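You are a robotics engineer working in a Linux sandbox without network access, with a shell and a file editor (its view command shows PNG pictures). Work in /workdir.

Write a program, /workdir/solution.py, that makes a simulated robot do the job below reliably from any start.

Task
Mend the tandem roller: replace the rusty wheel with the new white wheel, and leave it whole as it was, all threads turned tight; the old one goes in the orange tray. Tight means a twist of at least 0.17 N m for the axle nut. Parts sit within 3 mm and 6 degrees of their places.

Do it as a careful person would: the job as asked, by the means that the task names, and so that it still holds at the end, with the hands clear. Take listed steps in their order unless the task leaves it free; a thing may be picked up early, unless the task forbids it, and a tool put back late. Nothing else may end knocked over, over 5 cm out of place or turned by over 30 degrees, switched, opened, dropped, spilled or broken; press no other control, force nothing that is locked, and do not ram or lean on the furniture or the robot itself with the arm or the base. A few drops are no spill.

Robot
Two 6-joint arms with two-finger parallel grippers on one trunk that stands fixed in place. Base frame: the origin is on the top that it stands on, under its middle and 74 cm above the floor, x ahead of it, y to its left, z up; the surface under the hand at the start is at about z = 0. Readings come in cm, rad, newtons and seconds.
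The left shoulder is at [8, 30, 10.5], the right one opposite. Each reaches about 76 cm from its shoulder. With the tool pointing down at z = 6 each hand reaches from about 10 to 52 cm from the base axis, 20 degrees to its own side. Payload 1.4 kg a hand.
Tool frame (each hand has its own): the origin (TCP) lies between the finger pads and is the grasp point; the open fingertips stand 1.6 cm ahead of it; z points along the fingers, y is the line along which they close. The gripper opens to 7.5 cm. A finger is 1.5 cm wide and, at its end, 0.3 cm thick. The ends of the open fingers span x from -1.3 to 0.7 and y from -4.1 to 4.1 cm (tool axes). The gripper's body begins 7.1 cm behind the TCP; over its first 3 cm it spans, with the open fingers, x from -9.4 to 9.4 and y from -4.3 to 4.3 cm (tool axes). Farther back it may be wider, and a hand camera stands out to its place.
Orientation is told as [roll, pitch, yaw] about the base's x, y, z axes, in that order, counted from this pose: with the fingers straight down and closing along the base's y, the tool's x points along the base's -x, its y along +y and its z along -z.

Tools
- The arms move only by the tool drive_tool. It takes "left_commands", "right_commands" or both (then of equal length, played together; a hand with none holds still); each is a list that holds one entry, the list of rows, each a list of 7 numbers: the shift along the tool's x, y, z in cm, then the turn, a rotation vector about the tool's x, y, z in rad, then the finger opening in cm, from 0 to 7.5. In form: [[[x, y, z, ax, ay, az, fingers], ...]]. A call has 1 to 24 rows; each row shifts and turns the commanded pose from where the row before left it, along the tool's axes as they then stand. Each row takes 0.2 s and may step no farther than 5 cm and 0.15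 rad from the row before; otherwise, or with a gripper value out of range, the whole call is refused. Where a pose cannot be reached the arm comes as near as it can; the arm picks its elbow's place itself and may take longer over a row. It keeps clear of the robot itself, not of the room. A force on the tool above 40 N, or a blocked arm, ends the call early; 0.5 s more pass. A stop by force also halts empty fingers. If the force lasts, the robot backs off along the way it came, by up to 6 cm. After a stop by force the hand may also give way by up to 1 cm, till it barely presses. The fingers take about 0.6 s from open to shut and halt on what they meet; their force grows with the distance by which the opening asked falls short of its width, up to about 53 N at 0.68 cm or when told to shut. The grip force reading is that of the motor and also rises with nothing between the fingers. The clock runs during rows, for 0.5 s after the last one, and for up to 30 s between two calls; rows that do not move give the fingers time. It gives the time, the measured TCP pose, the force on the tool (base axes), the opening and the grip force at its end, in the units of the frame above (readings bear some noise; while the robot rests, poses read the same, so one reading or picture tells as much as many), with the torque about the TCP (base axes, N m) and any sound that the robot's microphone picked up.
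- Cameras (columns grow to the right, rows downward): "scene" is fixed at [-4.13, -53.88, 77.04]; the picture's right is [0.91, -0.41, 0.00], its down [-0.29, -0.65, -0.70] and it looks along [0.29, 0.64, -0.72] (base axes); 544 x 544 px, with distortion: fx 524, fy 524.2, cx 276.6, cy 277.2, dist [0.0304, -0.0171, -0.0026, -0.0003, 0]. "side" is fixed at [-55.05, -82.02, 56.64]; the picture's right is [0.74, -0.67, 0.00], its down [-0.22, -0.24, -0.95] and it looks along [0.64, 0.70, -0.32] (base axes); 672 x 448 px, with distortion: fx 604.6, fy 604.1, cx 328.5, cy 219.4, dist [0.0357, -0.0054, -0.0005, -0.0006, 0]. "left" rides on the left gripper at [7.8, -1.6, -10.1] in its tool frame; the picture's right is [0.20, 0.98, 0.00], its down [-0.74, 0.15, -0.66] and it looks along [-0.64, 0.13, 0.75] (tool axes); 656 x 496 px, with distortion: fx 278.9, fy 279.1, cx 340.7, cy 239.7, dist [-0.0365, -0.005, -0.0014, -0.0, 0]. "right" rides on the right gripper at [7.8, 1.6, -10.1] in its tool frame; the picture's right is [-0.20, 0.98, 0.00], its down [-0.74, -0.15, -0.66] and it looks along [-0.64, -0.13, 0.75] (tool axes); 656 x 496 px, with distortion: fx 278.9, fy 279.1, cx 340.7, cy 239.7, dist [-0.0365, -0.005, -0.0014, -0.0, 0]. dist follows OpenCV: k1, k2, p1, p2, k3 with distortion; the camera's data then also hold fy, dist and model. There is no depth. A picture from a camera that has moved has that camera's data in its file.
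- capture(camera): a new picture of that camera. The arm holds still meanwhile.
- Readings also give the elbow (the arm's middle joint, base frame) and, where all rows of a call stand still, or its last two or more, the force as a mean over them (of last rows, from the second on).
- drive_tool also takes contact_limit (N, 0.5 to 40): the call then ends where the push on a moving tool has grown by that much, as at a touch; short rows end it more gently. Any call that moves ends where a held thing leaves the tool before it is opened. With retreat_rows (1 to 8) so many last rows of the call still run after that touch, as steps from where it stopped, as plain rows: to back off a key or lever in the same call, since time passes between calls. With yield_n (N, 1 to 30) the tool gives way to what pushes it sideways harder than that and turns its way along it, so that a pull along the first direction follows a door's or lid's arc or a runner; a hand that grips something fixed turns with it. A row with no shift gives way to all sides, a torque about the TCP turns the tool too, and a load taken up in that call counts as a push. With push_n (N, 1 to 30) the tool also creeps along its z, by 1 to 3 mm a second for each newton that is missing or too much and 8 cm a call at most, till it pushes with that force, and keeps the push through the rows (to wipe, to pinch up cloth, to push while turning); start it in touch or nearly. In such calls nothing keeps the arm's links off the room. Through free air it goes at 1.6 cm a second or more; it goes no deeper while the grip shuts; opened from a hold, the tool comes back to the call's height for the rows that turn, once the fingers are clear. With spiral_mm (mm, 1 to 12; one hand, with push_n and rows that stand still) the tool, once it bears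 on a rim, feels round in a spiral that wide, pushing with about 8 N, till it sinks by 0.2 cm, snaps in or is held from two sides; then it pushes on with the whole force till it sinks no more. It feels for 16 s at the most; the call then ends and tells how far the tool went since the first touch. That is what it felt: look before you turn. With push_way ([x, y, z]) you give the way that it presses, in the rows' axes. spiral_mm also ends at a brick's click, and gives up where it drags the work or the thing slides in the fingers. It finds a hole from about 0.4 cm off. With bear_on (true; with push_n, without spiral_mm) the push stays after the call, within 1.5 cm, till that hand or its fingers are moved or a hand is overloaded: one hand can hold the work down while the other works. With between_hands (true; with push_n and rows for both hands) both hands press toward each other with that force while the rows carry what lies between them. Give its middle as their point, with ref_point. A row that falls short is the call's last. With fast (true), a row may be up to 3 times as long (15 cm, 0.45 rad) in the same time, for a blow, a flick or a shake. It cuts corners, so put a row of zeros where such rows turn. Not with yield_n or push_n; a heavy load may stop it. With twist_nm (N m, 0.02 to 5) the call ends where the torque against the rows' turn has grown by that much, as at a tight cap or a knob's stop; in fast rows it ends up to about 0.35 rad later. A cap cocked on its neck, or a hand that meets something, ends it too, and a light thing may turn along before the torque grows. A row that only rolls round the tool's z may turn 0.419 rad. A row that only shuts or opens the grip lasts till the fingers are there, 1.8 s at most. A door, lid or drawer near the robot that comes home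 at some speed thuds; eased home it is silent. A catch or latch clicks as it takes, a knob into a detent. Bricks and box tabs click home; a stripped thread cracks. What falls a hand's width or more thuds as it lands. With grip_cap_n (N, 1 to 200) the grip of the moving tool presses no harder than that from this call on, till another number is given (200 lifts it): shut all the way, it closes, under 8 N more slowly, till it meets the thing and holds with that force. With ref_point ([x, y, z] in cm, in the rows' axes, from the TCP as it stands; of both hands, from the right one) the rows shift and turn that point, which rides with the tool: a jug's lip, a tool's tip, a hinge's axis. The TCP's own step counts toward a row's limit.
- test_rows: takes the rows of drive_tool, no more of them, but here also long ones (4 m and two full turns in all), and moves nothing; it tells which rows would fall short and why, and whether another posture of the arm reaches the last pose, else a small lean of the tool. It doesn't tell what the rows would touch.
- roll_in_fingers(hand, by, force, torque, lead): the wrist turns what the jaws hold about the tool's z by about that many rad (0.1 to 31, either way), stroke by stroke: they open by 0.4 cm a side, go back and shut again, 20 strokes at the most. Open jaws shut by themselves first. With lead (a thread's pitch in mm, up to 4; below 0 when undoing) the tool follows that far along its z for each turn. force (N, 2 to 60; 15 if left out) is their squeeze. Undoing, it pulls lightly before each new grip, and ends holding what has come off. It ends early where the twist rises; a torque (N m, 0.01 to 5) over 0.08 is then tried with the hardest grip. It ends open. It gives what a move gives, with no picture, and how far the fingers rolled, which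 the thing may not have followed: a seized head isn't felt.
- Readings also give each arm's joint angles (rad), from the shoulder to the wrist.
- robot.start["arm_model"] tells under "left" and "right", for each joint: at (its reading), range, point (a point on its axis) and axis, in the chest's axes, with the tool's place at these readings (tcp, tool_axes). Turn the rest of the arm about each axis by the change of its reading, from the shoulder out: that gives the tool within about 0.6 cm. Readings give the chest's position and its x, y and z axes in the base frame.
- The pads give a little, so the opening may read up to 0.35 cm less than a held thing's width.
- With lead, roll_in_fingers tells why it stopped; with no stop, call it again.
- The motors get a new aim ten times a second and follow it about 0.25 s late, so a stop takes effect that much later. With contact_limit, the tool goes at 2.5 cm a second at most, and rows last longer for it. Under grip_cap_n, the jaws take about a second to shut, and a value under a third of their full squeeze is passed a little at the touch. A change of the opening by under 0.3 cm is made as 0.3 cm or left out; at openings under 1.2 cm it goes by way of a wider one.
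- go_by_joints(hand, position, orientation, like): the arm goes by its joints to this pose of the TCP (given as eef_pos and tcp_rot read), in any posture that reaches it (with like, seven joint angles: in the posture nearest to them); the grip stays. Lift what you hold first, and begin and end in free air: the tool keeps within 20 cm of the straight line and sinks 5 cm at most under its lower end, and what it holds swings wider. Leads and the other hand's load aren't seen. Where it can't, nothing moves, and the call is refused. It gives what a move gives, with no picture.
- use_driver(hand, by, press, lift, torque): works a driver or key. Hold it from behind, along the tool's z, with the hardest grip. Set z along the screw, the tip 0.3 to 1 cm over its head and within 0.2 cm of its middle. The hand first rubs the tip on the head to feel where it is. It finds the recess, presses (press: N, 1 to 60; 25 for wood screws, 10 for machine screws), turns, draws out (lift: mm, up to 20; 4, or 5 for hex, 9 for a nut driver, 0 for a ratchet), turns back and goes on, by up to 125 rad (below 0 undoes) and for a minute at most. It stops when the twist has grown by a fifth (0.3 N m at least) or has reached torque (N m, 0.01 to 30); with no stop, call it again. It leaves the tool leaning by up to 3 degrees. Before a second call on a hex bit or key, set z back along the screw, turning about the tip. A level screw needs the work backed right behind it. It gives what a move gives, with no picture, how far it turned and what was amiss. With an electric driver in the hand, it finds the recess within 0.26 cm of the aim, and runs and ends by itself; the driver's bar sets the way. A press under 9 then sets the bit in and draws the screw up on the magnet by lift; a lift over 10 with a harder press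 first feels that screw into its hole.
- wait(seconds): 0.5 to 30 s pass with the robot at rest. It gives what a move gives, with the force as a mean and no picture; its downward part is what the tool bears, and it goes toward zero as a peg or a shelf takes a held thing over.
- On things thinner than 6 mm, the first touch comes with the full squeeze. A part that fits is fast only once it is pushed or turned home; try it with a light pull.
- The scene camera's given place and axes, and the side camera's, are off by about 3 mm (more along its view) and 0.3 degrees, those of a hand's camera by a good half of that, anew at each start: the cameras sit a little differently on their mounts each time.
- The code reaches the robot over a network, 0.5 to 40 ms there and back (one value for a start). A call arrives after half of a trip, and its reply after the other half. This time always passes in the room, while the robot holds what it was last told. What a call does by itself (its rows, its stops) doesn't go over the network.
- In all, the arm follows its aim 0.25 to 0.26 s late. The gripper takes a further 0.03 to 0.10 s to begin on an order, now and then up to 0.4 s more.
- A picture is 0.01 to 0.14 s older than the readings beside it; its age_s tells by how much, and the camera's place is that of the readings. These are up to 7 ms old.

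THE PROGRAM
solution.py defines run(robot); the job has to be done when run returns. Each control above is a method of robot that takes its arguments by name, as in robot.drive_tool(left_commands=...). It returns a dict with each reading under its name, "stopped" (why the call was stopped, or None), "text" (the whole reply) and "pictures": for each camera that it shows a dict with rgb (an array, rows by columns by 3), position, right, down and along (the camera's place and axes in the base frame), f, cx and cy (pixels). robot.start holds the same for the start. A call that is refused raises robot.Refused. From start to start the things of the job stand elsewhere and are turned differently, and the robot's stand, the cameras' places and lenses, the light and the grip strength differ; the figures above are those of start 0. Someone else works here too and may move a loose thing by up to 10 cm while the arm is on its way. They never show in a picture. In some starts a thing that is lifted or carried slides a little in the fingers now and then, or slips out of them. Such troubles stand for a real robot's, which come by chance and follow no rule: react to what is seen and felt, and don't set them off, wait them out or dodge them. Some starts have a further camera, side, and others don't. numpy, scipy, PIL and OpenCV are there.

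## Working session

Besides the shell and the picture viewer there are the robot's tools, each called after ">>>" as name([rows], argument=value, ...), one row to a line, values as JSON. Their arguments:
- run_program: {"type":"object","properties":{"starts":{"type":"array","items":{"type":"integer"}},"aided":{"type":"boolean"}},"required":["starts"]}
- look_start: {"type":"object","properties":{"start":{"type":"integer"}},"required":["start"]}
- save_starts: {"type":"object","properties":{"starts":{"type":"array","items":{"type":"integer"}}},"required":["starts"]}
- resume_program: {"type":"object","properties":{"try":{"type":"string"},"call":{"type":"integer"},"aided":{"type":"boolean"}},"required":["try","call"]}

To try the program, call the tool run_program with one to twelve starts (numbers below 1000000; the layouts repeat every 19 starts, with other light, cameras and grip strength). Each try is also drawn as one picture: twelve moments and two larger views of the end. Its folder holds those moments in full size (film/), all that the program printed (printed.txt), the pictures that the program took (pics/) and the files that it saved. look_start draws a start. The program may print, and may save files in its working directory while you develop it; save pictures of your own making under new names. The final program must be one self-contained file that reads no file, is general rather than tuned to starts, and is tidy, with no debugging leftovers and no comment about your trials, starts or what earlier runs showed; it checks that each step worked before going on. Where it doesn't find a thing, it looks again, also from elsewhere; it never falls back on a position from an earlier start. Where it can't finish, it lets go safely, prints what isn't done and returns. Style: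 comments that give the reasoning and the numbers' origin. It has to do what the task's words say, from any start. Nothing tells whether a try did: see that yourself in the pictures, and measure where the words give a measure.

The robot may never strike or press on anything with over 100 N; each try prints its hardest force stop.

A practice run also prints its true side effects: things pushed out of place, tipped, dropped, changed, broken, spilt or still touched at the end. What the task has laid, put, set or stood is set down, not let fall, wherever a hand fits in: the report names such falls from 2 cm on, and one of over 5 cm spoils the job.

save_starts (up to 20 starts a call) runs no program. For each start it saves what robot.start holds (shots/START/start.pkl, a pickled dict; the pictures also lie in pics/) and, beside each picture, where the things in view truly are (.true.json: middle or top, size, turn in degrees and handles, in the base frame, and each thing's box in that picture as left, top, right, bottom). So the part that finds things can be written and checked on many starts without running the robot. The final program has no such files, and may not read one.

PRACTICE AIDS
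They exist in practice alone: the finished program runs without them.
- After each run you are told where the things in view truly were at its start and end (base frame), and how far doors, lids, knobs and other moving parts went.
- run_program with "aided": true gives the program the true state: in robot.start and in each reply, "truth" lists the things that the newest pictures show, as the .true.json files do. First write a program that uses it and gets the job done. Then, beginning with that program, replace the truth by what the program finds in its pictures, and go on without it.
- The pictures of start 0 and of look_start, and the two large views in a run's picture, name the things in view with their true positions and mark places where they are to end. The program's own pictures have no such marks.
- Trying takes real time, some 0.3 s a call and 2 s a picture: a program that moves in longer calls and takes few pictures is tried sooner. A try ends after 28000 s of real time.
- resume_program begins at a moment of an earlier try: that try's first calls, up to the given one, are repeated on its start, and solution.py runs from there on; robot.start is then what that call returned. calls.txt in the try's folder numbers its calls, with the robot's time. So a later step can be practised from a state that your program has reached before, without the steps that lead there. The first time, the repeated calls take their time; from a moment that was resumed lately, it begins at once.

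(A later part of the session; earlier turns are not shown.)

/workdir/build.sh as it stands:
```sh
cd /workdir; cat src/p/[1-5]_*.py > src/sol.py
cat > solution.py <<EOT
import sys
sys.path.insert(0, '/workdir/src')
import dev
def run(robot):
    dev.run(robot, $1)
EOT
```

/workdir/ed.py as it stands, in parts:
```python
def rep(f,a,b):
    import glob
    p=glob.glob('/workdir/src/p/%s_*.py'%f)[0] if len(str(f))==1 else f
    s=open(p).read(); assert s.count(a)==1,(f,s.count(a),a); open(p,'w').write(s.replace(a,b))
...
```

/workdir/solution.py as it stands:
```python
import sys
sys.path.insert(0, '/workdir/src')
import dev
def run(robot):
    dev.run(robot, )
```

```bash
cd /workdir; sed -n 1,400p src/p/5_job.py
```

```text
# ----------------------------------------------------------------------------------------- the job

CLEAR = 1.2  # hand and load pass this high over things: twice what the arm strays, yet a part that slips falls little
HEADINGS = np.arange(24) * np.pi / 12
LEAN = 0.65  # the most that the hand can pitch with its fingertips on the table: its body is then 1.2 cm above it
TIGHT = 0.26  # N m beyond friction: half as much again as asked, and under half of what the grip can pass


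def hold(part, yaw, pitch):
    """The part's pose in a hand that has taken it at this yaw and pitch."""
    return (Pose(part.tips, pointing_down(yaw, pitch)) * Pose(-TIPS * Z)).inv


def upright(pose):
    """Level, or leaning no more than the hand can follow."""
    return pose.R[2, 2] > np.cos(LEAN)


class Job:
    def __init__(self, robot):
        self.robot = robot
        self.arms = [Arm(robot, side) for side in ("left", "right")]
        self.busy = None  # the arm that is away from home
        self.roller, self.tray, self.plate = Roller(), Tray(), Plate()
        self.nuts = [Nut(), Nut()]
        self.kept, self.rusty, self.spare = Wheel("white"), Wheel("rust"), Wheel("white")
        self.things = [Stand(), self.roller, self.tray, self.plate, self.kept, self.rusty, self.spare] + self.nuts
        self.cameras = {name: picture["position"] for name, picture in robot.start["pictures"].items()}
        self.tables = {}  # the table's colour in each fixed camera
        self.rusty_side = None
        for arm in self.arms:  # at the start the open fingers stand out against the bare table
            arm.capture()

    # Keeping clear of things.

    def standing(self, skip=()):
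        held = [arm.part for arm in self.arms]
        return [thing for thing in self.things if thing.pose is not None and thing not in [*skip, *held]]

    def ground(self, points, margin, skip=()):
        """The height of whatever stands within margin of each point."""
        heights = np.zeros(points.shape[:-1])
        for thing in self.standing(skip):
            local = level(thing.pose.p, thing.pose.yaw).inv(points)
            for solid in thing.solids:
                top = thing.pose.p[2] + solid.top + (solid.radius + solid.half.max()) * np.sin(thing.pose.tilt)
                heights = np.where(solid.distance(local) < margin, np.maximum(heights, top), heights)
        return heights

    def safe_height(self, arm, pose):
        """The TCP's height, no less than that of pose, at which the hand and its load are clear there."""
        points = pose(np.vstack([*fingers(arm.opening), Z * TIPS, BODY, arm.held(arm.part.hull) if arm.part else BODY]))
        # The robot itself keeps clear of its own trunk and feet.
        return pose.p[2] + max(0.0, (self.ground(points, 1.0, self.things[:1]) + CLEAR - points[:, 2]).max())

    def rise(self, arm, height):
        """Straight up. Friction and the load may hold the arm back, so it goes again till it is there."""
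        start = arm.pose
        for extra in (0.0, 0.3, 0.6):
            if arm.pose.p[2] < height - 0.3:
                arm.travel(start.moved(Z * (height + extra - start.p[2])))
        if arm.pose.p[2] < height - 0.6:
            raise Trouble(f"the {arm.side} hand is held down")

    def go(self, arm, goal, opening=None):
        """Straight up till clear, then over whatever is in the way to the lowest clear pose above goal."""
        if self.busy not in (arm, None):
            self.park()
        self.busy, arm.goal = arm, goal
        self.rise(arm, self.safe_height(arm, arm.pose))
        arm.opening = opening or arm.opening
        goal = goal.moved(Z * (self.safe_height(arm, goal) - goal.p[2]))
        poses = [arm.pose] + arm.between(arm.pose, goal, 2.0)
        if poses[0].apart(goal) > 1:  # ramps, not steps: the lagging arm cuts corners
            needs = np.array([self.safe_height(arm, pose) for pose in poses])
            if arm.part is None and poses[0].apart(goal) > 4:  # over the tray's rim, in case it has been moved
                needs = np.maximum(needs, 3 + CLEAR + TIPS)
            heights = [(needs - 0.5 * np.array([pose.apart(other) for other in poses])).max() for pose in poses]
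            self.rise(arm, heights[0] - 0.3)
            poses = [pose.moved(Z * (height - pose.p[2])) for pose, height in zip(poses, heights)]
            poses += arm.between(poses[-1], goal, 1.0)
        arm.follow(poses[1:])

    def park(self):
        if self.busy:
            self.go(self.busy, self.busy.home)
            self.busy = None

    # Looking.

    def overview(self, camera="scene"):
        view = View(self.robot.capture(camera=camera)["pictures"][camera])
        for points in self.arms[0].links() + self.arms[1].links():
            view.blank(view.pose.inv(points), 1)
        view.table = self.tables.setdefault(camera, view.table_colour())
        return view

    def look(self, arm):
        """A picture from the hand; if the roller is in it, the arm's model is corrected by it."""
        view = arm.capture()
        free = view.free.copy()
        if arm.part:
            view.blank(arm.mount.inv(arm.held(arm.part.hull)))
        fit = fit_camera(view, self.roller, not arm.fixes)
        view.gauged = fit.share > 0.6 and fit.count >= (30 if arm.fixes else 70)
        view.fit = fit
        if view.gauged:
            arm.fix(fit.pose * arm.mount.inv)
            view.pose, arm.table = fit.pose, view.table
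        view.free = free
        return view

    def nearest_arm(self, point):
        return min(self.arms, key=lambda arm: np.linalg.norm(arm.pivots[0] - point) - 3 * (arm is self.busy))

    def vantage(self, arm, point, height, twist=0.0, short=3.0):
        """A pose short of point from which the hand's camera, which looks ahead, sees it; within easy reach."""
        bearing = np.clip(arm.bearing(point), -1.25, 1.25)  # farther round, the hand would meet the trunk
        out = np.clip(np.hypot(*(point - arm.pivots[0])[:2]) - short, 21, 38)
        return Pose(arm.pivots[0] * (1, 1, 0) + turn(Z * bearing) @ (out, 0, height), pointing_down(bearing + twist))

    def gauge(self, arm):
        """An arm's first look at the roller, from well above, since till then it may be 2 cm off."""
        for twist in (0, 0.6, -0.6):
            if not arm.fixes:
                self.go(arm, self.vantage(arm, self.roller.pose.p, 10, twist))
                self.look(arm)
        if not arm.fixes:
            raise Trouble(f"the {arm.side} camera does not find the roller")

    def lookouts(self):
        """Pictures of the table from ever more places. An arm that swings also uncovers what it hid."""
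        yield self.overview()
        if self.busy:
            self.park()
            yield self.overview()
        if "side" in self.cameras:
            yield self.overview("side")
        for arm in sorted(self.arms, key=lambda arm: np.linalg.norm(arm.pivots[0] - self.cameras["scene"])):
            for inward in (0.7, 1.25, 0.15, -0.4):
                ahead = turn(-Z * inward * np.sign(arm.pivots[0][1])) @ X * 24
                self.go(arm, self.vantage(arm, arm.pivots[0] + ahead, 14), 7.5)
                yield self.look(arm) if self.roller.pose else arm.capture()
                yield self.overview()

    def beyond(self, pose):
        """How far pose lies behind the studs. The leaflet, with pictures of the parts, may stand from 8 cm on."""
        return pose.p[0] - self.roller.pose.p[0]

    def leads(self, view, thing, heights=(0.0, 1.4, 3.4)):
        """Sightings of the thing, on the table or on the roller's levels, that are not a known twin of it.

        Another job's parts lie on a board past the tray, from 35 cm beside the roller on.
        """
        twins = [other for other in self.standing([thing]) if other.name == thing.name]
        leads = []
        for height in heights[:1 if thing is self.tray else 3]:
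            for pose in sightings(view, thing, height):
                under = np.zeros(1) if thing is self.tray else self.ground(pose(thing.hull), 0.0, [thing])
                lowest = under.min() if thing.lost else under.max()  # a fallen thing may lean on something
                if (lowest - 1 < height < under.max() + 1 and self.beyond(pose) < 14
                        and abs(pose.p[1] - self.roller.pose.p[1]) < 35
                        and all(solid.distance(pose.p) > 1 for solid in Stand.solids)
                        and all(pose.apart(twin.pose) > thing.extent * 1.4 for twin in twins)):
                    leads.append(pose)
        return leads

    def clearance(self, part, pose):
        """How far the part at pose is above what would bear it."""
        points = pose(part.hull)
        return (points[:, 2] - self.ground(points, 0.0, [part])).min()

    def could_rest(self, part, pose):
        """It must lie on something, and at a slant only where that is uneven."""
        uneven = np.ptp(self.ground(pose(part.hull), 0.4, [part])) > 0
        return abs(self.clearance(part, pose)) < 0.8 and (uneven or np.sin(2 * pose.tilt) < 0.35)

    def recognise(self, view, thing, guesses, fallen=False):
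        """The best fit of the thing near one of the guesses in a hand's picture, or None."""
        reaches = (30, 20, 12, 8, 4, 3, 2) if thing is self.tray else (10, 6, 4, 3, 2, 2)
        spread = (1.0, 1.0, 0.5, 0.25, 0.25, 0.1) if fallen else (1.0, 1.0, 0.3, 0.03, 0.03, 0.1)
        fits = [fit_thing(view, thing, guess, spread, reaches=reaches) for guess in guesses]
        self.last = max(fits, key=lambda fit: fit.share * (fit.count >= 22), default=None)
        fits = [fit for fit in fits if fit.share > 0.6 and fit.count >= 22 and (
            likeness(view, thing, fit.pose) > 0.4 if not fallen  # an upright face takes on the table's colour
            else likeness(view, thing, fit.pose) > 0.15 and self.could_rest(thing, fit.pose))]
        return best_of(fits)

    def pinpoint(self, view, thing):
        """Updates the thing's pose from a hand's picture, also if it has moved or fallen over. Tells if it is there."""
        best = self.recognise(view, thing, [thing.pose], thing.pose.tilt > 0.1)
        if best is None or best.share < 0.85 or thing.lost:
            guesses = [level(thing.pose(thing.middle), thing.pose.yaw) * Pose(-thing.middle)]
            guesses += sorted(self.leads(view, thing), key=thing.pose.apart)[:4]
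            slides = [0.0]
            if thing is self.plate:  # from afar it looks the same turned round or slid, and merges with the wheels
                guesses += [guess * level((1.4, 0, 0), np.pi) for guess in guesses] + [self.roller.seat(0, PLATE_SEAT)]
                slides = np.linspace(-1.5, 1.5, 7)
            best = best_of([best, self.recognise(view, thing, [g * Pose(Y * y) for g in guesses for y in slides])])
            if best is None or best.share < (0.9 if thing.lost else 0.75):
                poses = [pose for guess in guesses for pose in tumbles(view, thing, guess)]
                fallen = self.recognise(view, thing, poses, fallen=True)
                if fallen and fallen.share > max(0.65, best.share + 0.08 if best else 0):
                    best = fallen
        if best is None:
            return False
        pose = best.pose
        if pose.R[2, 2] < 0 and isinstance(thing, Wheel):  # both its faces are alike
            pose = pose * Pose(2 * thing.middle, turn(X * np.pi))
        thing.pose, thing.lost = level(pose.p, pose.yaw), False
        if pose.R[2, 2] < np.cos(0.1):  # its size tells its distance poorly, but it must rest on something
            sight = (view.pose.p - pose.p) / (view.pose.p - pose.p)[2]
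            thing.pose = pose.moved(-sight * np.clip(self.clearance(thing, pose), -0.5, 0.5))
        return True

    def inspect(self, thing):
        """Pinpoints the thing from a distance, at need from a second side; the hand stays short of the leaflet."""
        arm = self.nearest_arm(thing.pose.p)
        self.gauge(arm)
        for twist in (0.0, 0.6)[:1 + thing.lost]:
            self.go(arm, self.vantage(arm, thing.pose.p, 9, twist, max(3.0, self.beyond(thing.pose))), 7.5)
            if self.pinpoint(self.look(arm), thing):
                return True
        return False

    def search(self, thing, confirm):
        """Tries where the thing was last seen, then each sighting in ever more pictures, till confirm holds."""
        found, last, tried = thing.pose is not None and confirm(), thing.pose, []
        for view in () if found else self.lookouts():
            for thing.lost in (False, True):
                leads = self.leads(view, thing)
                for lead in (sorted(leads, key=last.apart) if last else leads)[:3]:
                    if all(lead.apart(other) > 2.5 for other in tried):
                        thing.pose, thing.lost = lead, True
                        tried.append(lead)
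                        found = confirm()
                        if found:
                            return found
        if not found:
            thing.pose = None
            raise Trouble(f"the {thing.name} is not to be found")
        return found

    # Choosing how to hold a part and where to put it.

    def merit(self, arm, part, tool, lift=1.0):
        """How well the arm can have its open hand round the part at tool and that much higher; 0 or less if not."""
        twist = abs(wrap(tool.yaw - arm.bearing(tool.p)))
        if twist > 2.1:
            return -1.0
        points = tool(np.vstack([*fingers(part.width + part.play), BODY]))
        gaps = sum((self.ground(points, margin, [part]) < points[:, 2] + 0.15).all() for margin in (0.15, 0.5, 1.0))
        room = min(arm.room(tool), arm.room(tool.moved(Z * lift)), 0.2) - 0.04 if gaps else -1.0
        mishaps = sum(tool.apart(other) < 3 and abs(wrap(tool.yaw - other.yaw)) < 0.7 for other in arm.mishaps)
        # Fingers that do not close level would graze a leaning part on their way down.
        ease = 0.5 ** mishaps * (1 - abs(tool.R[2, 1])) ** 2
        return (room + 0.05 * gaps - 0.02 * twist) * ease if room > 0 else room

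    def best_hold(self, arm, part, held, pose):
        """(merit, tool pose): the best way for the arm to have the part at pose."""
        # The part must go straight up and down past a stud or the tray's rim.
        lift = STUD_TOP + 1.0 - pose.p[2] if self.on_stud(part, pose) or self.tray.holds(pose) else 1.0
        tools = [pose * level((0, 0, 0), spin) * held.inv for spin in (HEADINGS if part.round else [0])]
        return max(((self.merit(arm, part, tool, lift), tool) for tool in tools), key=lambda option: option[0])

    def on_stud(self, part, pose):
        hole = pose(Y * STUD_Y) if part is self.plate else pose.p
        return any(np.hypot(*(self.roller.seat(side, 0).p - hole)[:2]) < 0.5 for side in (-1, 1))

    def plan(self, part, places):
        """(arm, held): a hand and a hold that serve at all the places, or None. Upright holds come first."""
        options = []
        for pitch in (0, -0.25, 0.25):
            for yaw in [0] if part.round else [-np.pi / 2, np.pi / 2]:
                held = hold(part, yaw, pitch)
                for arm in self.arms:
                    merit = min(self.best_hold(arm, part, held, place)[0] for place in places)
                    if merit > 0:
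                        options.append((merit + 0.04 * (arm is self.busy) - 0.2 * abs(pitch), arm, held))
            if any(option[0] > 0.1 for option in options):
                break
        return max(options, key=lambda option: option[0])[1:] if options else None

    def free_spot(self, part, usable):
        """The nearest usable place for the part where fresh pictures show bare table all round it."""
        views = [self.overview()] + ([self.look(self.busy)] if self.busy and self.busy.fixes else [])
        bare = np.any([seen & masks["table"] for masks, seen in (view.colours(TABLE) for view in views)], 0)
        bare = cv2.medianBlur(bare.astype(np.uint8), 5)
        empty = self.ground(TABLE, 0.5, [part]) == 0
        spots = [level(p, self.roller.pose.yaw) for p in TABLE[::6, ::6][empty[::6, ::6]]
                 if np.hypot(*p[:2]) > 14 and all(np.hypot(*(p - arm.pivots[0])[:2]) > 18 for arm in self.arms)]
        spots = sorted((spot for spot in spots if self.beyond(spot) < 2), key=part.pose.apart)
        for mask in (empty * bare, empty):  # if the arms hide too much, what is known of the table must do
            space = cv2.distanceTransform(np.pad(mask.astype(np.uint8), 1), cv2.DIST_L2, 5)[1:-1, 1:-1] * STEP
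            for spot in spots:
                cells = (spot(part.hull) - TABLE[0, 0])[None, :, 1::-1] / STEP
                if View.sample(space, cells).min() > 2.2 and usable(spot):
                    return spot
        raise Trouble(f"there is no free place for the {part.name}")

    # Picking and placing.

    def approach(self, part, target):
        """Brings a hand over the part and sees it there. Gives (arm, held), or None if it is not there."""
        if (part.lost or self.beyond(part.pose) > 5) and not self.inspect(part):  # it may be the leaflet's picture
            return None
        for _ in range(4):
            before = part.pose
            stance = before if upright(before) else level(before(part.middle))
            plan = (target and self.plan(part, [stance, target])) or self.plan(part, [stance])
            if plan is None:
                raise Trouble(f"no hand can take the {part.name} where it lies")
            arm, held = plan
            self.gauge(arm)
            self.go(arm, self.best_hold(arm, part, held, stance)[1], part.width + part.play)
            if not self.pinpoint(self.look(arm), part):
                arm.mishaps.append(arm.goal)
                return None
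            same = part.round or abs(wrap(before.yaw - part.pose.yaw)) < 0.1
            if same and before.apart(part.pose) < 0.8 and upright(before) == upright(part.pose):
                return plan
        return None

    def take(self, part, target):
        for _ in range(5):
            arm, held = self.search(part, lambda: self.approach(part, target))
            if upright(part.pose) or not part.round:
                merit, tool = self.best_hold(arm, part, held, part.pose)
                if merit <= 0:
                    raise Trouble(f"the fingers do not fit round the {part.name}")
                self.lower_onto(arm, tool)
                arm.jaws(max(0, part.width - 1))  # 0.7 short of the width gives the full squeeze
                self.lift(arm, part, held)
                return arm
            self.roll_over(part)
        raise Trouble(f"the {part.name} does not come upright")

    def roll_over(self, part):
        """Turns a round part that stands on edge or on its head toward upright.

        It is taken across its level diameter and set down with the hand pitched, past the angle from which it
        tips over by itself. From its head that takes a pitch each way, and gets it only as far as its edge.
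        """
        middle, axis = part.pose(part.middle), part.pose.R[:, 2]
        tips = middle + Z * max(-0.4, self.ground(middle, 0.0, [part]) + 0.6 - middle[2])
        ways = [(np.arctan2(axis[1], axis[0]) + half, 0) for half in (0, np.pi)]
        if axis[2] < -0.8:
            ways = [(yaw, pitch) for yaw in HEADINGS for pitch in (-LEAN, 0, LEAN)]
        options = [(arm, Pose(tips, pointing_down(*way)) * Pose(-TIPS * Z)) for arm in self.arms for way in ways]
        arm, tool = max(options, key=lambda option: self.merit(option[0], part, option[1]) * (0.1 + option[1].tilt))
        if self.merit(arm, part, tool) <= 0:
            raise Trouble(f"the fingers do not fit round the fallen {part.name}")
        self.gauge(arm)
        self.go(arm, tool, part.width + part.play)
        self.lower_onto(arm, tool)
        arm.jaws(part.width - 1)
        arm.part, arm.held = part, arm.pose.inv * part.pose
        self.check_grip(arm)
        pitch = max((-LEAN, LEAN), key=lambda pitch: (pointing_down(0, pitch) @ arm.held.R)[2, 2])

        def landing(spot):
            poses = [Pose(spot.p, pointing_down(yaw, pitch) @ arm.held.R) * Pose(-part.middle) for yaw in HEADINGS]
            tools = [pose.moved(-Z * pose(part.hull)[:, 2].min()) * arm.held.inv for pose in poses]
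            return max(((self.merit(arm, part, tool, 3.0), tool) for tool in tools), key=lambda option: option[0])

        tool = landing(self.free_spot(part, lambda spot: landing(spot)[0] > 0.2))[1]
        self.go(arm, tool)
        arm.travel(tool.moved(-0.1 * Z), 0.5, free=False)
        self.let_go(arm)
        part.lost = True

    def lower_onto(self, arm, tool):
        over = tool.moved(Z * (arm.pose.p[2] - tool.p[2]))
        if arm.pose.apart(over) > 0.25 or abs(wrap(arm.pose.yaw - tool.yaw)) > 0.1:
            arm.travel(over)
        arm.travel(tool, 0.7)
        if arm.pose.p[2] > tool.p[2] + 0.7 or arm.settle(tool, within=(0.2, 0.12, 0.025, 0.05), tries=6) > 3:
            raise Trouble("the fingers met something on their way down")

    def lift(self, arm, part, held):
        """Raises the part just gripped till a picture shows it clear of all that is round it."""
        lay = arm.pose.inv(part.pose(part.tips))  # the pads centre and square it; along them it stays as it lay
        arm.part, arm.held = part, held.moved((lay - held(part.tips)) * (1, 0, 1))
        self.check_grip(arm)
        for _ in range(3):
            self.rise(arm, self.safe_height(arm, arm.pose))
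            self.measure(arm)
            if self.safe_height(arm, arm.pose) < arm.pose.p[2] + CLEAR / 2:
                return
        raise Trouble(f"the {part.name} does not come up with the hand")

    def check_grip(self, arm):
        if not arm.grips(arm.part):
            raise Trouble(f"the {arm.part.name} is not between the fingers")

    def measure(self, arm):
        """Looks how the part sits in the fingers now. It can slide along the pads and swivel between them."""
        self.check_grip(arm)
        view, part = self.look(arm), arm.part
        if part.round:
```

```bash
cd /workdir; sed -n 401,800p src/p/5_job.py
```

```text
            view.free = view.whole  # these hide the fingers, not the other way round
        tool = arm.pose
        fits = []
        for shift, swivel in [(0, 0), (0.5, 0), (-0.4, 0), (0, 0.3), (0, -0.3), (0.5, 0.3), (0.5, -0.3)]:
            if not fits or fits[-1].share < 0.75:
                guess = tool * Pose(Z * (TIPS + shift), turn(Y * swivel)) * Pose(-Z * TIPS) * arm.held
                fits.append(fit_thing(view, part, guess, (0.3, 0.05, 0.3, 0.01, 0.1, 0.01), tool.R))
        fit = self.last = max(fits, key=lambda fit: fit.share)
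        if fit.share < 0.55:
            raise Trouble(f"the {part.name} does not sit in the fingers as it should")
        arm.held, part.pose = tool.inv * fit.pose, fit.pose

    def carry(self, arm, target):
        """Takes the held part to just above target; gives target turned as the hand will set it down."""
        merit, tool = self.best_hold(arm, arm.part, arm.held, target)
        if merit <= 0:
            raise Trouble(f"the {arm.part.name} cannot be set down as it is held")
        self.go(arm, tool)
        target = tool * arm.held
        self.measure(arm)
        return target

    def put(self, arm, target):
        """Sets the held part down at target and checks by a fresh picture that it lies there."""
        part = arm.part
        if self.tray.holds(target):  # the tray is loose: see from above its rim that it is still there
            self.carry(arm, target.moved(Z * 4))
            if not self.pinpoint(self.look(arm), self.tray):
                self.tray.pose = None
                raise Trouble("the tray has gone")
            target = self.tray.seat()
        target = self.carry(arm, target)
        if self.on_stud(part, target):
            self.feed(arm, target)
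        for push in (0.2, 0.5, 0.8):  # each 0.1 cm too deep presses with about 2 N
            arm.travel(target.moved(-push * Z) * arm.held.inv, 0.5, free=False)
            self.check_grip(arm)
            if (arm.pose * arm.held).p[2] < target.p[2] + 0.25:
                break
        self.let_go(arm)
        if not self.lies_at(arm, part, target):
            part.lost = True
            raise Trouble(f"the {part.name} does not lie where it was put")

    def let_go(self, arm):
        part, pose = arm.part, arm.pose * arm.held
        arm.jaws(part.width + part.play)
        part.pose, arm.part = level(pose(part.middle), pose.yaw) * Pose(-part.middle), None
        self.rise(arm, self.safe_height(arm, arm.pose))

    def feed(self, arm, target):
        """Lowers the held part over its stud in short steps, with a picture after each.

        The arm strays up to 0.3 cm in a descent, twice what the chamfers take up. So where the part stalls, on
        the stud's tip or on its shoulder, it is stirred under a light push, in a spiral that closes on the stud.
        The push itself bends the arm aside, so each spiral is aimed off by what the last one missed.
        """
        part, stir, lead = arm.part, 0.0, np.zeros(3)
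        holes = np.outer((-1, 1) if part is self.plate else (0,), Y * STUD_Y)
        entry = target.moved(Z * (STUD_TOP + 0.25 - target.p[2]))
        arm.travel(entry * arm.held.inv, 0.5)
        for _ in range(3):
            arm.settle(entry * arm.held.inv, arm.held.p, (0.09, 0.15, 0.015, 0.015 if part is self.plate else 0.1), 5)
            self.measure(arm)
            if np.abs(part.pose(holes) - entry(holes))[:, :2].max() < 0.12:
                break
        for _ in range(12):
            left, aside = part.pose(holes)[:, 2].max() - target.p[2], (part.pose.p - target.p) * (1, 1, 0)
            if left < (0.2 if stir > 0.3 else 0.1) and np.linalg.norm(aside) < 0.25:  # heights are seen to 0.1 cm
                return
            lead = np.clip(lead - aside, -0.6, 0.6) * bool(stir)
            goal = target.moved(lead + Z * max(left - (0.4 if stir else 0.7), -0.3)) * arm.held.inv
            spiral = [goal.moved(stir * s * turn(Z * s * 5 * np.pi) @ X) for s in np.linspace(1, 0, 20)]
            arm.follow(arm.between(arm.pose, goal, 0.25) + spiral * bool(stir), free=False)
            self.measure(arm)
            sunk = left - (part.pose(holes)[:, 2].max() - target.p[2])
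            stir = 0.0 if sunk > 0.3 else min(stir + 0.3, 0.6)
        raise Trouble(f"the {part.name} does not go on the stud")

    def lies_at(self, arm, part, target):
        if not self.pinpoint(self.look(arm), part):
            return False
        if not self.on_stud(part, target):
            return self.tray.holds(part.pose) == self.tray.holds(target)
        if self.on_stud(part, part.pose) and abs(part.pose.p[2] - target.p[2]) < 0.25 and part.pose.tilt < 0.1:
            part.pose = target
            return True
        return False

    def recover(self, arm):
        """After a mishap: sets down what is still held, or notes where it may have fallen, and lifts the hand."""
        part = arm.part
        if part is None:
            arm.jaws(min(max(arm.opening, arm.width + 1.2, 2.5), 7.5))
            return self.rise(arm, self.safe_height(arm, arm.pose))
        part.pose = arm.pose * arm.held
        if arm.grips(part):
            with suppress(Trouble):
                spot = self.free_spot(part, lambda spot: self.best_hold(arm, part, arm.held, spot)[0] > 0)
                self.go(arm, self.best_hold(arm, part, arm.held, spot)[1])
            with suppress(Trouble):  # wherever it has got to, down till it stands
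                arm.travel(arm.pose.moved(-Z * (self.clearance(part, arm.pose * arm.held) + 0.2)), 0.5, free=False)
        self.let_go(arm)
        part.pose, part.lost = part.pose.moved(-Z * self.clearance(part, part.pose)), True

    def persist(self, step, *args):
        """Does a step, starting it afresh after each mishap. Either way the hands end empty."""
        for tries_left in range(5, -1, -1):
            try:
                return step(*args)
            except Trouble as trouble:
                print(f"Trouble: {trouble}.")
                if self.busy:
                    self.busy.mishaps.append(self.busy.goal)
                    with suppress(Trouble):
                        self.recover(self.busy)
                if not tries_left:
                    raise

    def move(self, part, target):
        """Takes the part to target, by way of the table if no one hand reaches both places."""
        for _ in range(3):
            arm = self.take(part, target)
            direct = self.best_hold(arm, part, arm.held, target)[0] > 0
            goal = target if direct else self.free_spot(part, lambda spot: (
                self.best_hold(arm, part, arm.held, spot)[0] > 0 and self.plan(part, [spot, target])))
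            self.put(arm, goal)
            if direct:
                return
        raise Trouble(f"the {part.name} cannot be brought to its place")

    def set_aside(self, arm):
        part = arm.part
        spot = self.free_spot(part, lambda spot: self.best_hold(arm, part, arm.held, spot)[0] > 0.15)
        self.put(arm, spot)

    # The nuts. The last joint turns a little over half a turn, so they are turned stroke by stroke.

    def stroke_range(self, nut):
        """(arm, low, high): the arm that can swing farthest round the nut, and between which yaws.

        Far out the wrist cannot bend enough for an upright hand, so the nut may be gripped at a slant.
        """
        options = []
        for arm in self.arms:
            far = np.hypot(*(nut.pose.p - arm.pivots[0])[:2])
            for nut.pitch in (0.0, -0.12):
                run = []
                for yaw in arm.bearing(nut.pose.p) + np.arange(-2.2, 2.2, 0.05):
                    run = run + [yaw] if arm.room(self.nut_grip(nut, yaw).moved(Z)) > 0.09 else []
                    if run:
                        options.append((run[-1] - run[0] - 0.03 * far + 5 * nut.pitch, nut.pitch, arm, run[0], run[-1]))
        if not options:
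            raise Trouble("no hand reaches the nut")
        _, nut.pitch, *best = max(options, key=lambda option: option[0])
        return best

    def nut_grip(self, nut, yaw):
        """The fingertips stay 0.4 cm off the plate, more than the arm strays in a swing."""
        return level((*nut.pose.p[:2], max(nut.pose.p[2], NUT_SEAT + 0.1)), yaw) * hold(nut, 0, nut.pitch).inv

    def nut_height(self, arm, nut):
        """Sees how far the nut is up its stud; None if it is not there."""
        view = self.look(arm)
        fit = self.last = fit_thing(view, nut, nut.pose, (0.2, 0.2, 0.4, 0.01, 0.01, 0.01))
        if fit.share < 0.6 or likeness(view, nut, fit.pose) < 0.5:
            return None
        nut.pose = level((*nut.pose.p[:2], fit.pose.p[2]))
        return fit.pose.p[2]

    def threaded(self, nut, side):
        """Tells if the nut was last seen upright on its stud, and if so centres it there."""
        if nut.pose is None or nut.lost or nut.pose.apart(self.roller.seat(side, 0)) > 0.5 or nut.pose.R[2, 2] < 0.98:
            return False
        nut.pose = self.roller.seat(side, np.clip(nut.pose.p[2], NUT_SEAT, THREAD_START))
        return True

    def straddle(self, arm, nut, yaw):
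        """Sees that the nut is on its stud, at need from a second side, and comes down round it, fingers open."""
        self.gauge(arm)
        for heading in (yaw, arm.bearing(nut.pose.p)):
            self.go(arm, self.nut_grip(nut, heading), nut.width + nut.play)
            if self.nut_height(arm, nut) is not None:
                return self.lower_onto(arm, self.nut_grip(nut, yaw))
        nut.lost = True
        raise Trouble("the nut is not to be seen on its stud")

    def swing_back(self, arm, nut, yaw):
        bearing = arm.bearing(nut.pose.p)
        now = bearing + wrap(arm.pose.yaw - bearing)
        arm.opening = nut.width + nut.play
        stop = arm.roll(self.nut_grip(nut, now), nut.pose.p, yaw - now, free=True)
        if stop or arm.settle(self.nut_grip(nut, yaw), within=(0.25, 0.18, 0.03, 0.2), tries=4) > 3:
            raise Trouble("the open fingers caught on something")

    def squared(self, arm, nut):
        """The pose into which the closing fingers pull the hand."""
        here = Pose(arm.pose.p, pointing_down(arm.pose.yaw, nut.pitch))
        return here * Pose(Y * here.inv(nut.pose.p)[1])

    def unscrew(self, nut, side):
        """Turns the nut off its stud and lays it on the table."""
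        if not self.threaded(nut, side):
            self.search(nut, lambda: self.approach(nut, None))
            if not self.threaded(nut, side):
                return self.clear_away(nut)
        arm, low, high = self.stroke_range(nut)
        self.straddle(arm, nut, low)
        gain = LEAD * (high - low) / (2 * np.pi)
        for stroke in range(int(3 * (THREAD_START - NUT_SEAT) / gain)):
            if stroke % 3 == 2:
                self.nut_height(arm, nut)
            start, arm.opening = self.squared(arm, nut), nut.width - 1
            # Once most of the thread is undone, each stroke ends with a pull: the hand rises if the nut is off.
            pull = 0.7 * (max(stroke * gain, nut.pose.p[2] - NUT_SEAT) > 0.35)
            stop = arm.roll(start, nut.pose.p, high - low, gain, pull)
            if stop or not arm.grips(nut):
                nut.lost = True
                raise Trouble("the fingers slid off the nut")
            # The arm itself gives by up to 0.3 cm, but a free nut that is let go above the stud's tip topples.
            if pull and arm.pose.p[2] - start.p[2] > gain + 0.12:
                arm.travel(arm.pose.moved(Z * 0.8), free=False)
            risen = arm.pose.p[2] - start.p[2]
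            if pull and risen > gain + 0.5:
                nut.pose = nut.pose.moved(Z * risen)
                self.lift(arm, nut, hold(nut, 0, nut.pitch))
                return self.set_aside(arm)
            nut.pose = nut.pose.moved(Z * gain * (nut.pose.p[2] < THREAD_START))
            self.swing_back(arm, nut, low)
        raise Trouble("the nut does not come off")

    def screw_on(self, nut, side):
        """Sets the nut on its stud, runs it down and tightens it."""
        if nut.pose is None or nut.lost:
            self.search(nut, lambda: self.approach(nut, None))
        if not self.threaded(nut, side):
            self.move(nut, self.roller.seat(side, THREAD_START))
        arm, low, high = self.stroke_range(nut)
        self.straddle(arm, nut, high)
        gain = LEAD * (high - low) / (2 * np.pi)
        for stroke in range(int(3 * (THREAD_START - NUT_SEAT) / gain)):
            start, arm.opening = self.squared(arm, nut), nut.width - 1
            push = 0.2 * (nut.pose.p[2] > THREAD_START - 0.15)  # till the thread has caught
            # The stop comes up to 0.35 rad late, which adds about 0.25 N m: still less than the grip passes.
            stop = arm.roll(start.moved(-Z * push), nut.pose.p, low - high, -gain, twist_nm=0.12)
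            if not arm.grips(nut):
                raise Trouble("the fingers slid off the nut")
            nut.pose = nut.pose.moved(-Z * gain * (not stop and nut.pose.p[2] > NUT_SEAT))
            self.swing_back(arm, nut, (low + high) / 2 + 0.5 if stop else high)
            if stop or stroke % 3 == 2:
                height = self.nut_height(arm, nut)
                if height is None:
                    raise Trouble("the nut is not to be seen on its stud")
                if stop and height < NUT_SEAT + 0.2 and self.tighten(arm, nut):
                    arm.jaws(nut.width + nut.play)
                    return self.rise(arm, self.safe_height(arm, arm.pose))
                if stop:
                    self.swing_back(arm, nut, high)
        raise Trouble("the nut does not come down tight")

    def tighten(self, arm, nut):
        """Turns in steps of 3 degrees (0.04 N m each on a seated nut) till the torque read says it is tight."""
        arm.roll(self.nut_grip(nut, arm.pose.yaw), nut.pose.p, -0.2, free=True)
        friction = max(arm.torque, 0.03)  # what turning the open hand the same way reads
        start, torques = self.squared(arm, nut), [0.0]
        arm.jaws(nut.width - 1)
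        for step in range(16):
            arm.roll(Pose(nut.pose.p, turn(-Z * 0.05 * step)) * start.moved(-nut.pose.p), nut.pose.p, -0.05)
            torques.append(arm.torque - friction)
            if min(torques[-2:]) > TIGHT:
                break
        self.torques = torques
        return sorted(torques)[-2] > TIGHT - 0.04 and arm.grips(nut)

    # The steps.

    def find_roller(self):
        for view in self.lookouts():
            # A fixed camera's tilt is known well, that of a hand's camera only to some degrees.
            sag, tilt, reaches = (0.5, 0.08, (12, 8, 5, 3, 2, 2)) if view.pose.p[2] < 40 else (1e-3, 1e-4, (5, 3, 2, 2))
            guesses = [guess * Pose(shift) * flip for guess in sightings(view, self.roller, 0.0)
                       for shift in grid(*[np.array([-0.8, 0, 0.8])] * 2).reshape(-1, 3) for flip in Roller.flips]
            fits = [fit_thing(view, self.roller, guess, (1, 1, sag, tilt, tilt, 0.05), reaches=reaches) for guess in guesses]
            best = self.last = best_of(fit for fit in fits if fit.share > 0.8 and fit.count > 50)  # a quarter of its outline
            if best and self.confirm_roller(level(best.pose.p * (1, 1, 0), best.pose.yaw)):
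                self.plate.pose = self.roller.seat(0, PLATE_SEAT)
                for side, nut, wheel in zip((-1, 1), self.nuts, (self.rusty, self.kept)):
                    nut.pose, wheel.pose = self.roller.seat(side, NUT_SEAT), self.roller.seat(side, WHEEL_SEAT)
                for thing in (self.tray, self.spare):
                    thing.pose = next(iter(self.leads(view, thing, [0.0])), None)
                return
        raise Trouble("the roller is not to be found")

    def confirm_roller(self, pose):
        """Its outline is nearly the same either way round; the nuts, seen from close by, tell which is right."""
        arm = self.nearest_arm(pose(Y * STUD_Y))
        self.go(arm, self.vantage(arm, pose.p, 10))
        view, options = arm.capture(), []
        read = view.pose
        for flip in Roller.flips:
            self.roller.pose, view.pose = pose * flip, read
            view.pose = fit_camera(view, self.roller, True).pose
            brass = min(likeness(view, Nut(), self.roller.seat(side, NUT_SEAT)) for side in (-1, 1))
            options.append((brass, self.roller.pose))
        brass, pose = max(options, key=lambda option: option[0])
        self.roller.pose = pose if brass > 0.6 else None
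        return brass > 0.6

    def find_the_rest(self):
        """Before anything comes apart, and so that the hands can keep clear of them."""
        for thing in (self.tray, self.spare):
            if thing.pose is None:
                self.search(thing, lambda: self.inspect(thing))

    def clear_away(self, part):
        """Lays the part on the table, unless it is seen to lie there."""
        if part.pose is None or part.lost or part.pose.p[2] < 0.5:
            self.search(part, lambda: self.approach(part, None))
        if part.pose.p[2] > 0.5 or part.pose.tilt > 0.1:
            self.set_aside(self.take(part, None))

    def tell_wheels(self):
        """With the plate off, both wheels lie open to view."""
        for view in self.lookouts():
            rust = {side: likeness(view, self.rusty, self.roller.seat(side, WHEEL_SEAT)) for side in (-1, 1)}
            side = max(rust, key=rust.get)
            if rust[side] > rust[-side] + 0.3:
                self.rusty_side = side
                self.rusty.pose, self.kept.pose = (self.roller.seat(s, WHEEL_SEAT) for s in (side, -side))
                return
        raise Trouble("the rusty wheel cannot be told from the good one")

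    def discard_rusty(self):
        if self.rusty.lost:
            self.search(self.rusty, lambda: self.inspect(self.rusty))
        self.search(self.tray, lambda: self.inspect(self.tray))
        if not self.tray.holds(self.rusty.pose) or self.rusty.pose.tilt > 0.1:
            self.move(self.rusty, self.tray.seat())

    def fit_spare(self):
        self.move(self.spare, self.roller.seat(self.rusty_side, WHEEL_SEAT))

    def fit_plate(self):
        self.move(self.plate, self.roller.seat(0, PLATE_SEAT))

    def steps(self):
        return [("find the roller", self.find_roller),
                ("find the tray and the new wheel", self.find_the_rest),
                ("take the first nut off", self.unscrew, self.nuts[1], 1),
                ("take the second nut off", self.unscrew, self.nuts[0], -1),
                ("lift the side plate off", self.clear_away, self.plate),
                ("tell which wheel is rusty", self.tell_wheels),
                ("put the rusty wheel in the tray", self.discard_rusty),
                ("put the new wheel on", self.fit_spare),
                ("put the side plate back", self.fit_plate),
                ("tighten the first nut", self.screw_on, self.nuts[1], 1),
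                ("tighten the second nut", self.screw_on, self.nuts[0], -1)]


def run(robot):
    job = Job(robot)
    steps = job.steps()
    try:
        while steps:
            job.persist(*steps[0][1:])
            steps.pop(0)
        print("The roller is mended.")
    except Trouble as trouble:
        print(f"Stopped: {trouble}. Not done: {', '.join(step[0] for step in steps)}.")
    with suppress(Trouble):
        job.park()
```

```bash
cd /workdir; cat src/dev.py; cat tmp/sum.sh; cat ed.py; df -h /workdir | tail -1
```

```text
"""Development wrapper: logs, saves pictures and the job's state. Not part of the solution."""
import pickle, time, traceback, numpy as np
import sol
from sol import *
np.set_printoptions(linewidth=250, suppress=True, precision=2)
class Spy:
    def __init__(s, robot, n=0):
        s.r, s.start, s.Refused, s.n, s.t, s.truth = robot, robot.start, robot.Refused, n, robot.start.get('time_s', 0), None
    def __getattr__(s, k):
        f = getattr(s.r, k)
        def g(**kw):
            r = f(**kw); s.n += 1; s.last = r; s.t = r.get('time_s', s.t); s.truth = r.get('truth', s.truth)
            if k in ('drive_tool', 'go_by_joints'):
                arms = G['job'].arms if 'job' in G else []
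                pickle.dump(dict(n=s.n, k=k, kw=kw, r={a: b for a, b in r.items() if a not in ('pictures', 'truth')}, aim={a.side: a.aim.copy() for a in arms}, part={a.side: a.part and a.part.name for a in arms}), G.setdefault('calls', None) or G.__setitem__('calls', open('calls.pkl', 'wb')) or G['calls']); G['calls'].flush()
            if k == 'drive_tool':
                extra = [l[:110] for l in r['text'].split('\n') if not l.startswith(('time_s', 'left_', 'right_', 'chest', 'stops so far')) and 'joints allow' not in l]
                if extra: log('!!', extra)
            return r
        return g
G = {}
def log(*a):
    s = G['spy']; print(f'[{s.n} {s.t:.0f}s]', *a, file=G['f'], flush=True)
def rel(p):
    return G['job'].roller.pose.inv(p) if G['job'].roller.pose is not None else p
def true_near(name, p):
    """truth of the nearest thing of that name, in the true roller frame"""
    s = G['spy']
    if not s.truth or 'O' not in G: return ''
    key = {'new white wheel': 'white wheel'}.get(name, name)
    c = [(np.array([*t['centre'][:2], t['foot_top_z'][0]]) - G['O'] - (0.7 * (key == 'side plate'), 0, 0), t['tilt'], t['yaw']) for t in s.truth if t['name'] == key and 'centre' in t]
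    if not c: return 'true: unseen'
    b = min(c, key=lambda c: np.linalg.norm(c[0] - p)); return f'true {b[0]} tilt {b[1]} yaw {b[2]}'
def freeze(job):
    keep = [(o, o.robot) for o in [job] + job.arms]
    for o, _ in keep: o.robot = None
    last, job.last = getattr(job, 'last', None), None
    b = pickle.dumps(job)
    for o, r in keep: o.robot = r
    job.last = last
    return b
def patch():
    def wrap_(cls, name, after=None, before=None):
        f = getattr(cls, name)
        def g(self, *a, **k):
            if before: before(self, *a, **k)
            r = f(self, *a, **k)
            if after: after(self, r, *a, **k)
            return r
        setattr(cls, name, g)
    def keep(job, v, tag):
        s = G['spy']; pic = list(s.last['pictures'].values())[0]
        pickle.dump(dict(pictures={tag: pic}, side=tag, cam=(v.pose.p, v.pose.R), table=v.table, free=np.packbits(v.free), job=freeze(job), truth=s.truth, O=G.get('O')), open(f'v{s.n:04d}_{tag}.pkl', 'wb'))
    def b_look(job, arm): G['before'] = arm.pose
    def a_look(job, v, arm):
        g = G['before'].gap(arm.pose)
        log('look', arm.side, v.fit.count, round(v.fit.share, 2), 'corr' if v.gauged else 'NOFIX', g[:3], np.degrees(g[3:]).round(1), 'at', rel(arm.pose.p), 'yaw', round(np.degrees(arm.pose.yaw)), 'tilt', round(np.degrees(arm.pose.tilt), 1), 'w', arm.width)
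        keep(job, v, arm.side)
    wrap_(Job, 'look', a_look, b_look)
    wrap_(Job, 'overview', lambda job, v, camera='scene': (log('overview', camera), keep(job, v, camera)))
    def fit_log(tag, job, thing, extra=''):
        f = job.last; p = rel(f.pose.p)
        log('  ', tag, thing.name, f.count, round(f.share, 2), p, 'tilt', round(np.degrees(np.arccos(f.pose.R[2, 2])), 1), 'yaw', round(np.degrees(f.pose.yaw), 1), extra, true_near(thing.name, p))
    wrap_(Job, 'recognise', lambda job, r, v, thing, guess, *a, **k: (r and setattr(job, 'last', r), job.last and fit_log(('seen' if r else 'NOT') + str(len(guess)), job, thing, round(likeness(v, thing, job.last.pose), 2))))
    wrap_(Job, 'nut_height', lambda job, r, arm, nut: fit_log('height' if r else 'NOT', job, nut))
    wrap_(Job, 'measure', lambda job, r, arm, *a, **k: fit_log('held', job, arm.part, f'{arm.held.p} x {job.last.x}'))
    wrap_(Job, 'tighten', lambda job, r, arm, nut: log('tighten', r, np.array(job.torques)))
    wrap_(Job, 'free_spot', lambda job, r, part, u: log('spot', part.name, rel(r.p)))
    wrap_(Job, 'go', before=lambda job, arm, goal, *a, **k: log('go', arm.side, rel(goal.p), round(np.degrees(goal.yaw)), 'tilt', round(np.degrees(goal.tilt))))
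    def b_settle(arm, *a, **k): G['n0'] = G['spy'].n
    wrap_(Arm, 'settle', lambda arm, r, *a, **k: G['spy'].n > G['n0'] and log('   settle', round(r, 2), 'calls', G['spy'].n - G['n0']), b_settle)
    def state(arm): return rel(arm.pose.p), 'yaw', round(np.degrees(arm.pose.yaw)), 'tilt', round(np.degrees(arm.pose.tilt), 1), 'w', arm.width, 'g', arm.reply[arm.side + '_grasp_force'], 'F', arm.reply[arm.side + '_wrist_force'], 'T', arm.torque
    wrap_(Arm, 'roll', lambda arm, r, start, c, by, *a, **k: abs(by) > .1 and log('   roll', round(np.degrees(by)), *state(arm), true_near('axle nut', rel(c))))
    wrap_(Arm, 'travel', lambda arm, r, goal, *a, **k: log('   travel', rel(goal.p), '->', *state(arm)))
    wrap_(Arm, 'jaws', lambda arm, r, o: log('   jaws', o, *state(arm)))
    def b_rec(job, arm): log('RECOVER', arm.side, arm.part and arm.part.name)
    wrap_(Job, 'recover', before=b_rec)
    def pr(*a):
        log('PRINT', *a); G['np'] = G.get('np', 0) + 1
        if G['np'] < 5 or a[0] in ('done', 'FAILED'): print(' '.join(map(str, a))[:120])
        if G['np'] > 8 and a[0].startswith('Trouble'): raise RuntimeError('too many troubles')
    sol.print = pr
def run(robot, resume=None, only=None, call=None):
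    t0 = time.time(); G['f'] = open('log.txt', 'w')
    spy = G['spy'] = Spy(robot); first = 0
    patch()
    if resume:
        d = pickle.load(open('/workdir/runs/' + resume, 'rb')); job = pickle.loads(d['job']); first, spy.n = d['step'], d['n']
        if d.get('O') is not None: G['O'] = d['O']
        for o in [job] + job.arms: o.robot = spy
    else:
        job = Job(spy)
        if 'truth' in robot.start:
            G['O'] = np.array([[*t['centre'][:2], 0] for t in robot.start['truth'] if t['name'] == 'side plate'][0]) - (0.7, 0, 0)
    G['job'] = job
    pickle.dump({a: b for a, b in robot.start.items() if a not in ('pictures', 'truth')}, open('start.pkl', 'wb'))
    if callable(only): return only(job)
    steps = job.steps()
    try:
        for i in range(first, len(steps)):
            if only and i not in only: continue
            pickle.dump(dict(job=freeze(job), step=i, n=spy.n, O=G.get('O')), open(f'state{i}.pkl', 'wb'))
            log('=== STEP', i, steps[i][0], f'real {time.time() - t0:.0f}s')
            job.persist(*steps[i][1:])
        job.park(); sol.print('done')
    except Exception as e:
        log(traceback.format_exc()); sol.print('FAILED', steps[i][0], repr(e))
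    log('cal', [getattr(a, 'cal', None) for a in job.arms], f'real {time.time() - t0:.0f}s')
#!/bin/sh
# one line per step: calls/time, plus troubles and tighten results
for d in "$@"; do echo "## $d: $(grep -E '=== STEP' $d/log.txt | awk '{printf "%s:%s%s ", $5,$1,$2}')"; grep -E "PRINT|tighten (True|False)|!!" $d/log.txt | grep -v "torque grew" | cut -c1-190 | head -${N:-8}; done
def rep(f,a,b):
    import glob
    p=glob.glob('/workdir/src/p/%s_*.py'%f)[0] if len(str(f))==1 else f
    s=open(p).read(); assert s.count(a)==1,(f,s.count(a),a); open(p,'w').write(s.replace(a,b))
def between(f,a,b,new):
    import glob
    p=glob.glob('/workdir/src/p/%s_*.py'%f)[0] if len(str(f))==1 else f
    s=open(p).read(); assert s.count(a)==1,(f,s.count(a),a); i=s.index(a); j=s.index(b,i+1) if b else len(s); open(p,'w').write(s[:i]+new+s[j:])
/dev/vda        252G  8.1G   74G  10% /
```

```bash
cd /workdir; python3 - <<'E'
from ed import *
rep(5,'''        self.roller.pose = pose if brass > 0.6 else None
        return brass > 0.6''','''        self.roller.pose = pose if brass > 0.75 else None  # the wrong way round, a third of each nut is missed
        return self.roller.pose is not None''')
E
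sh build.sh ""; python3 -c "import sys; sys.path.insert(0,'src'); import sol"
```

```text
(no output)
```

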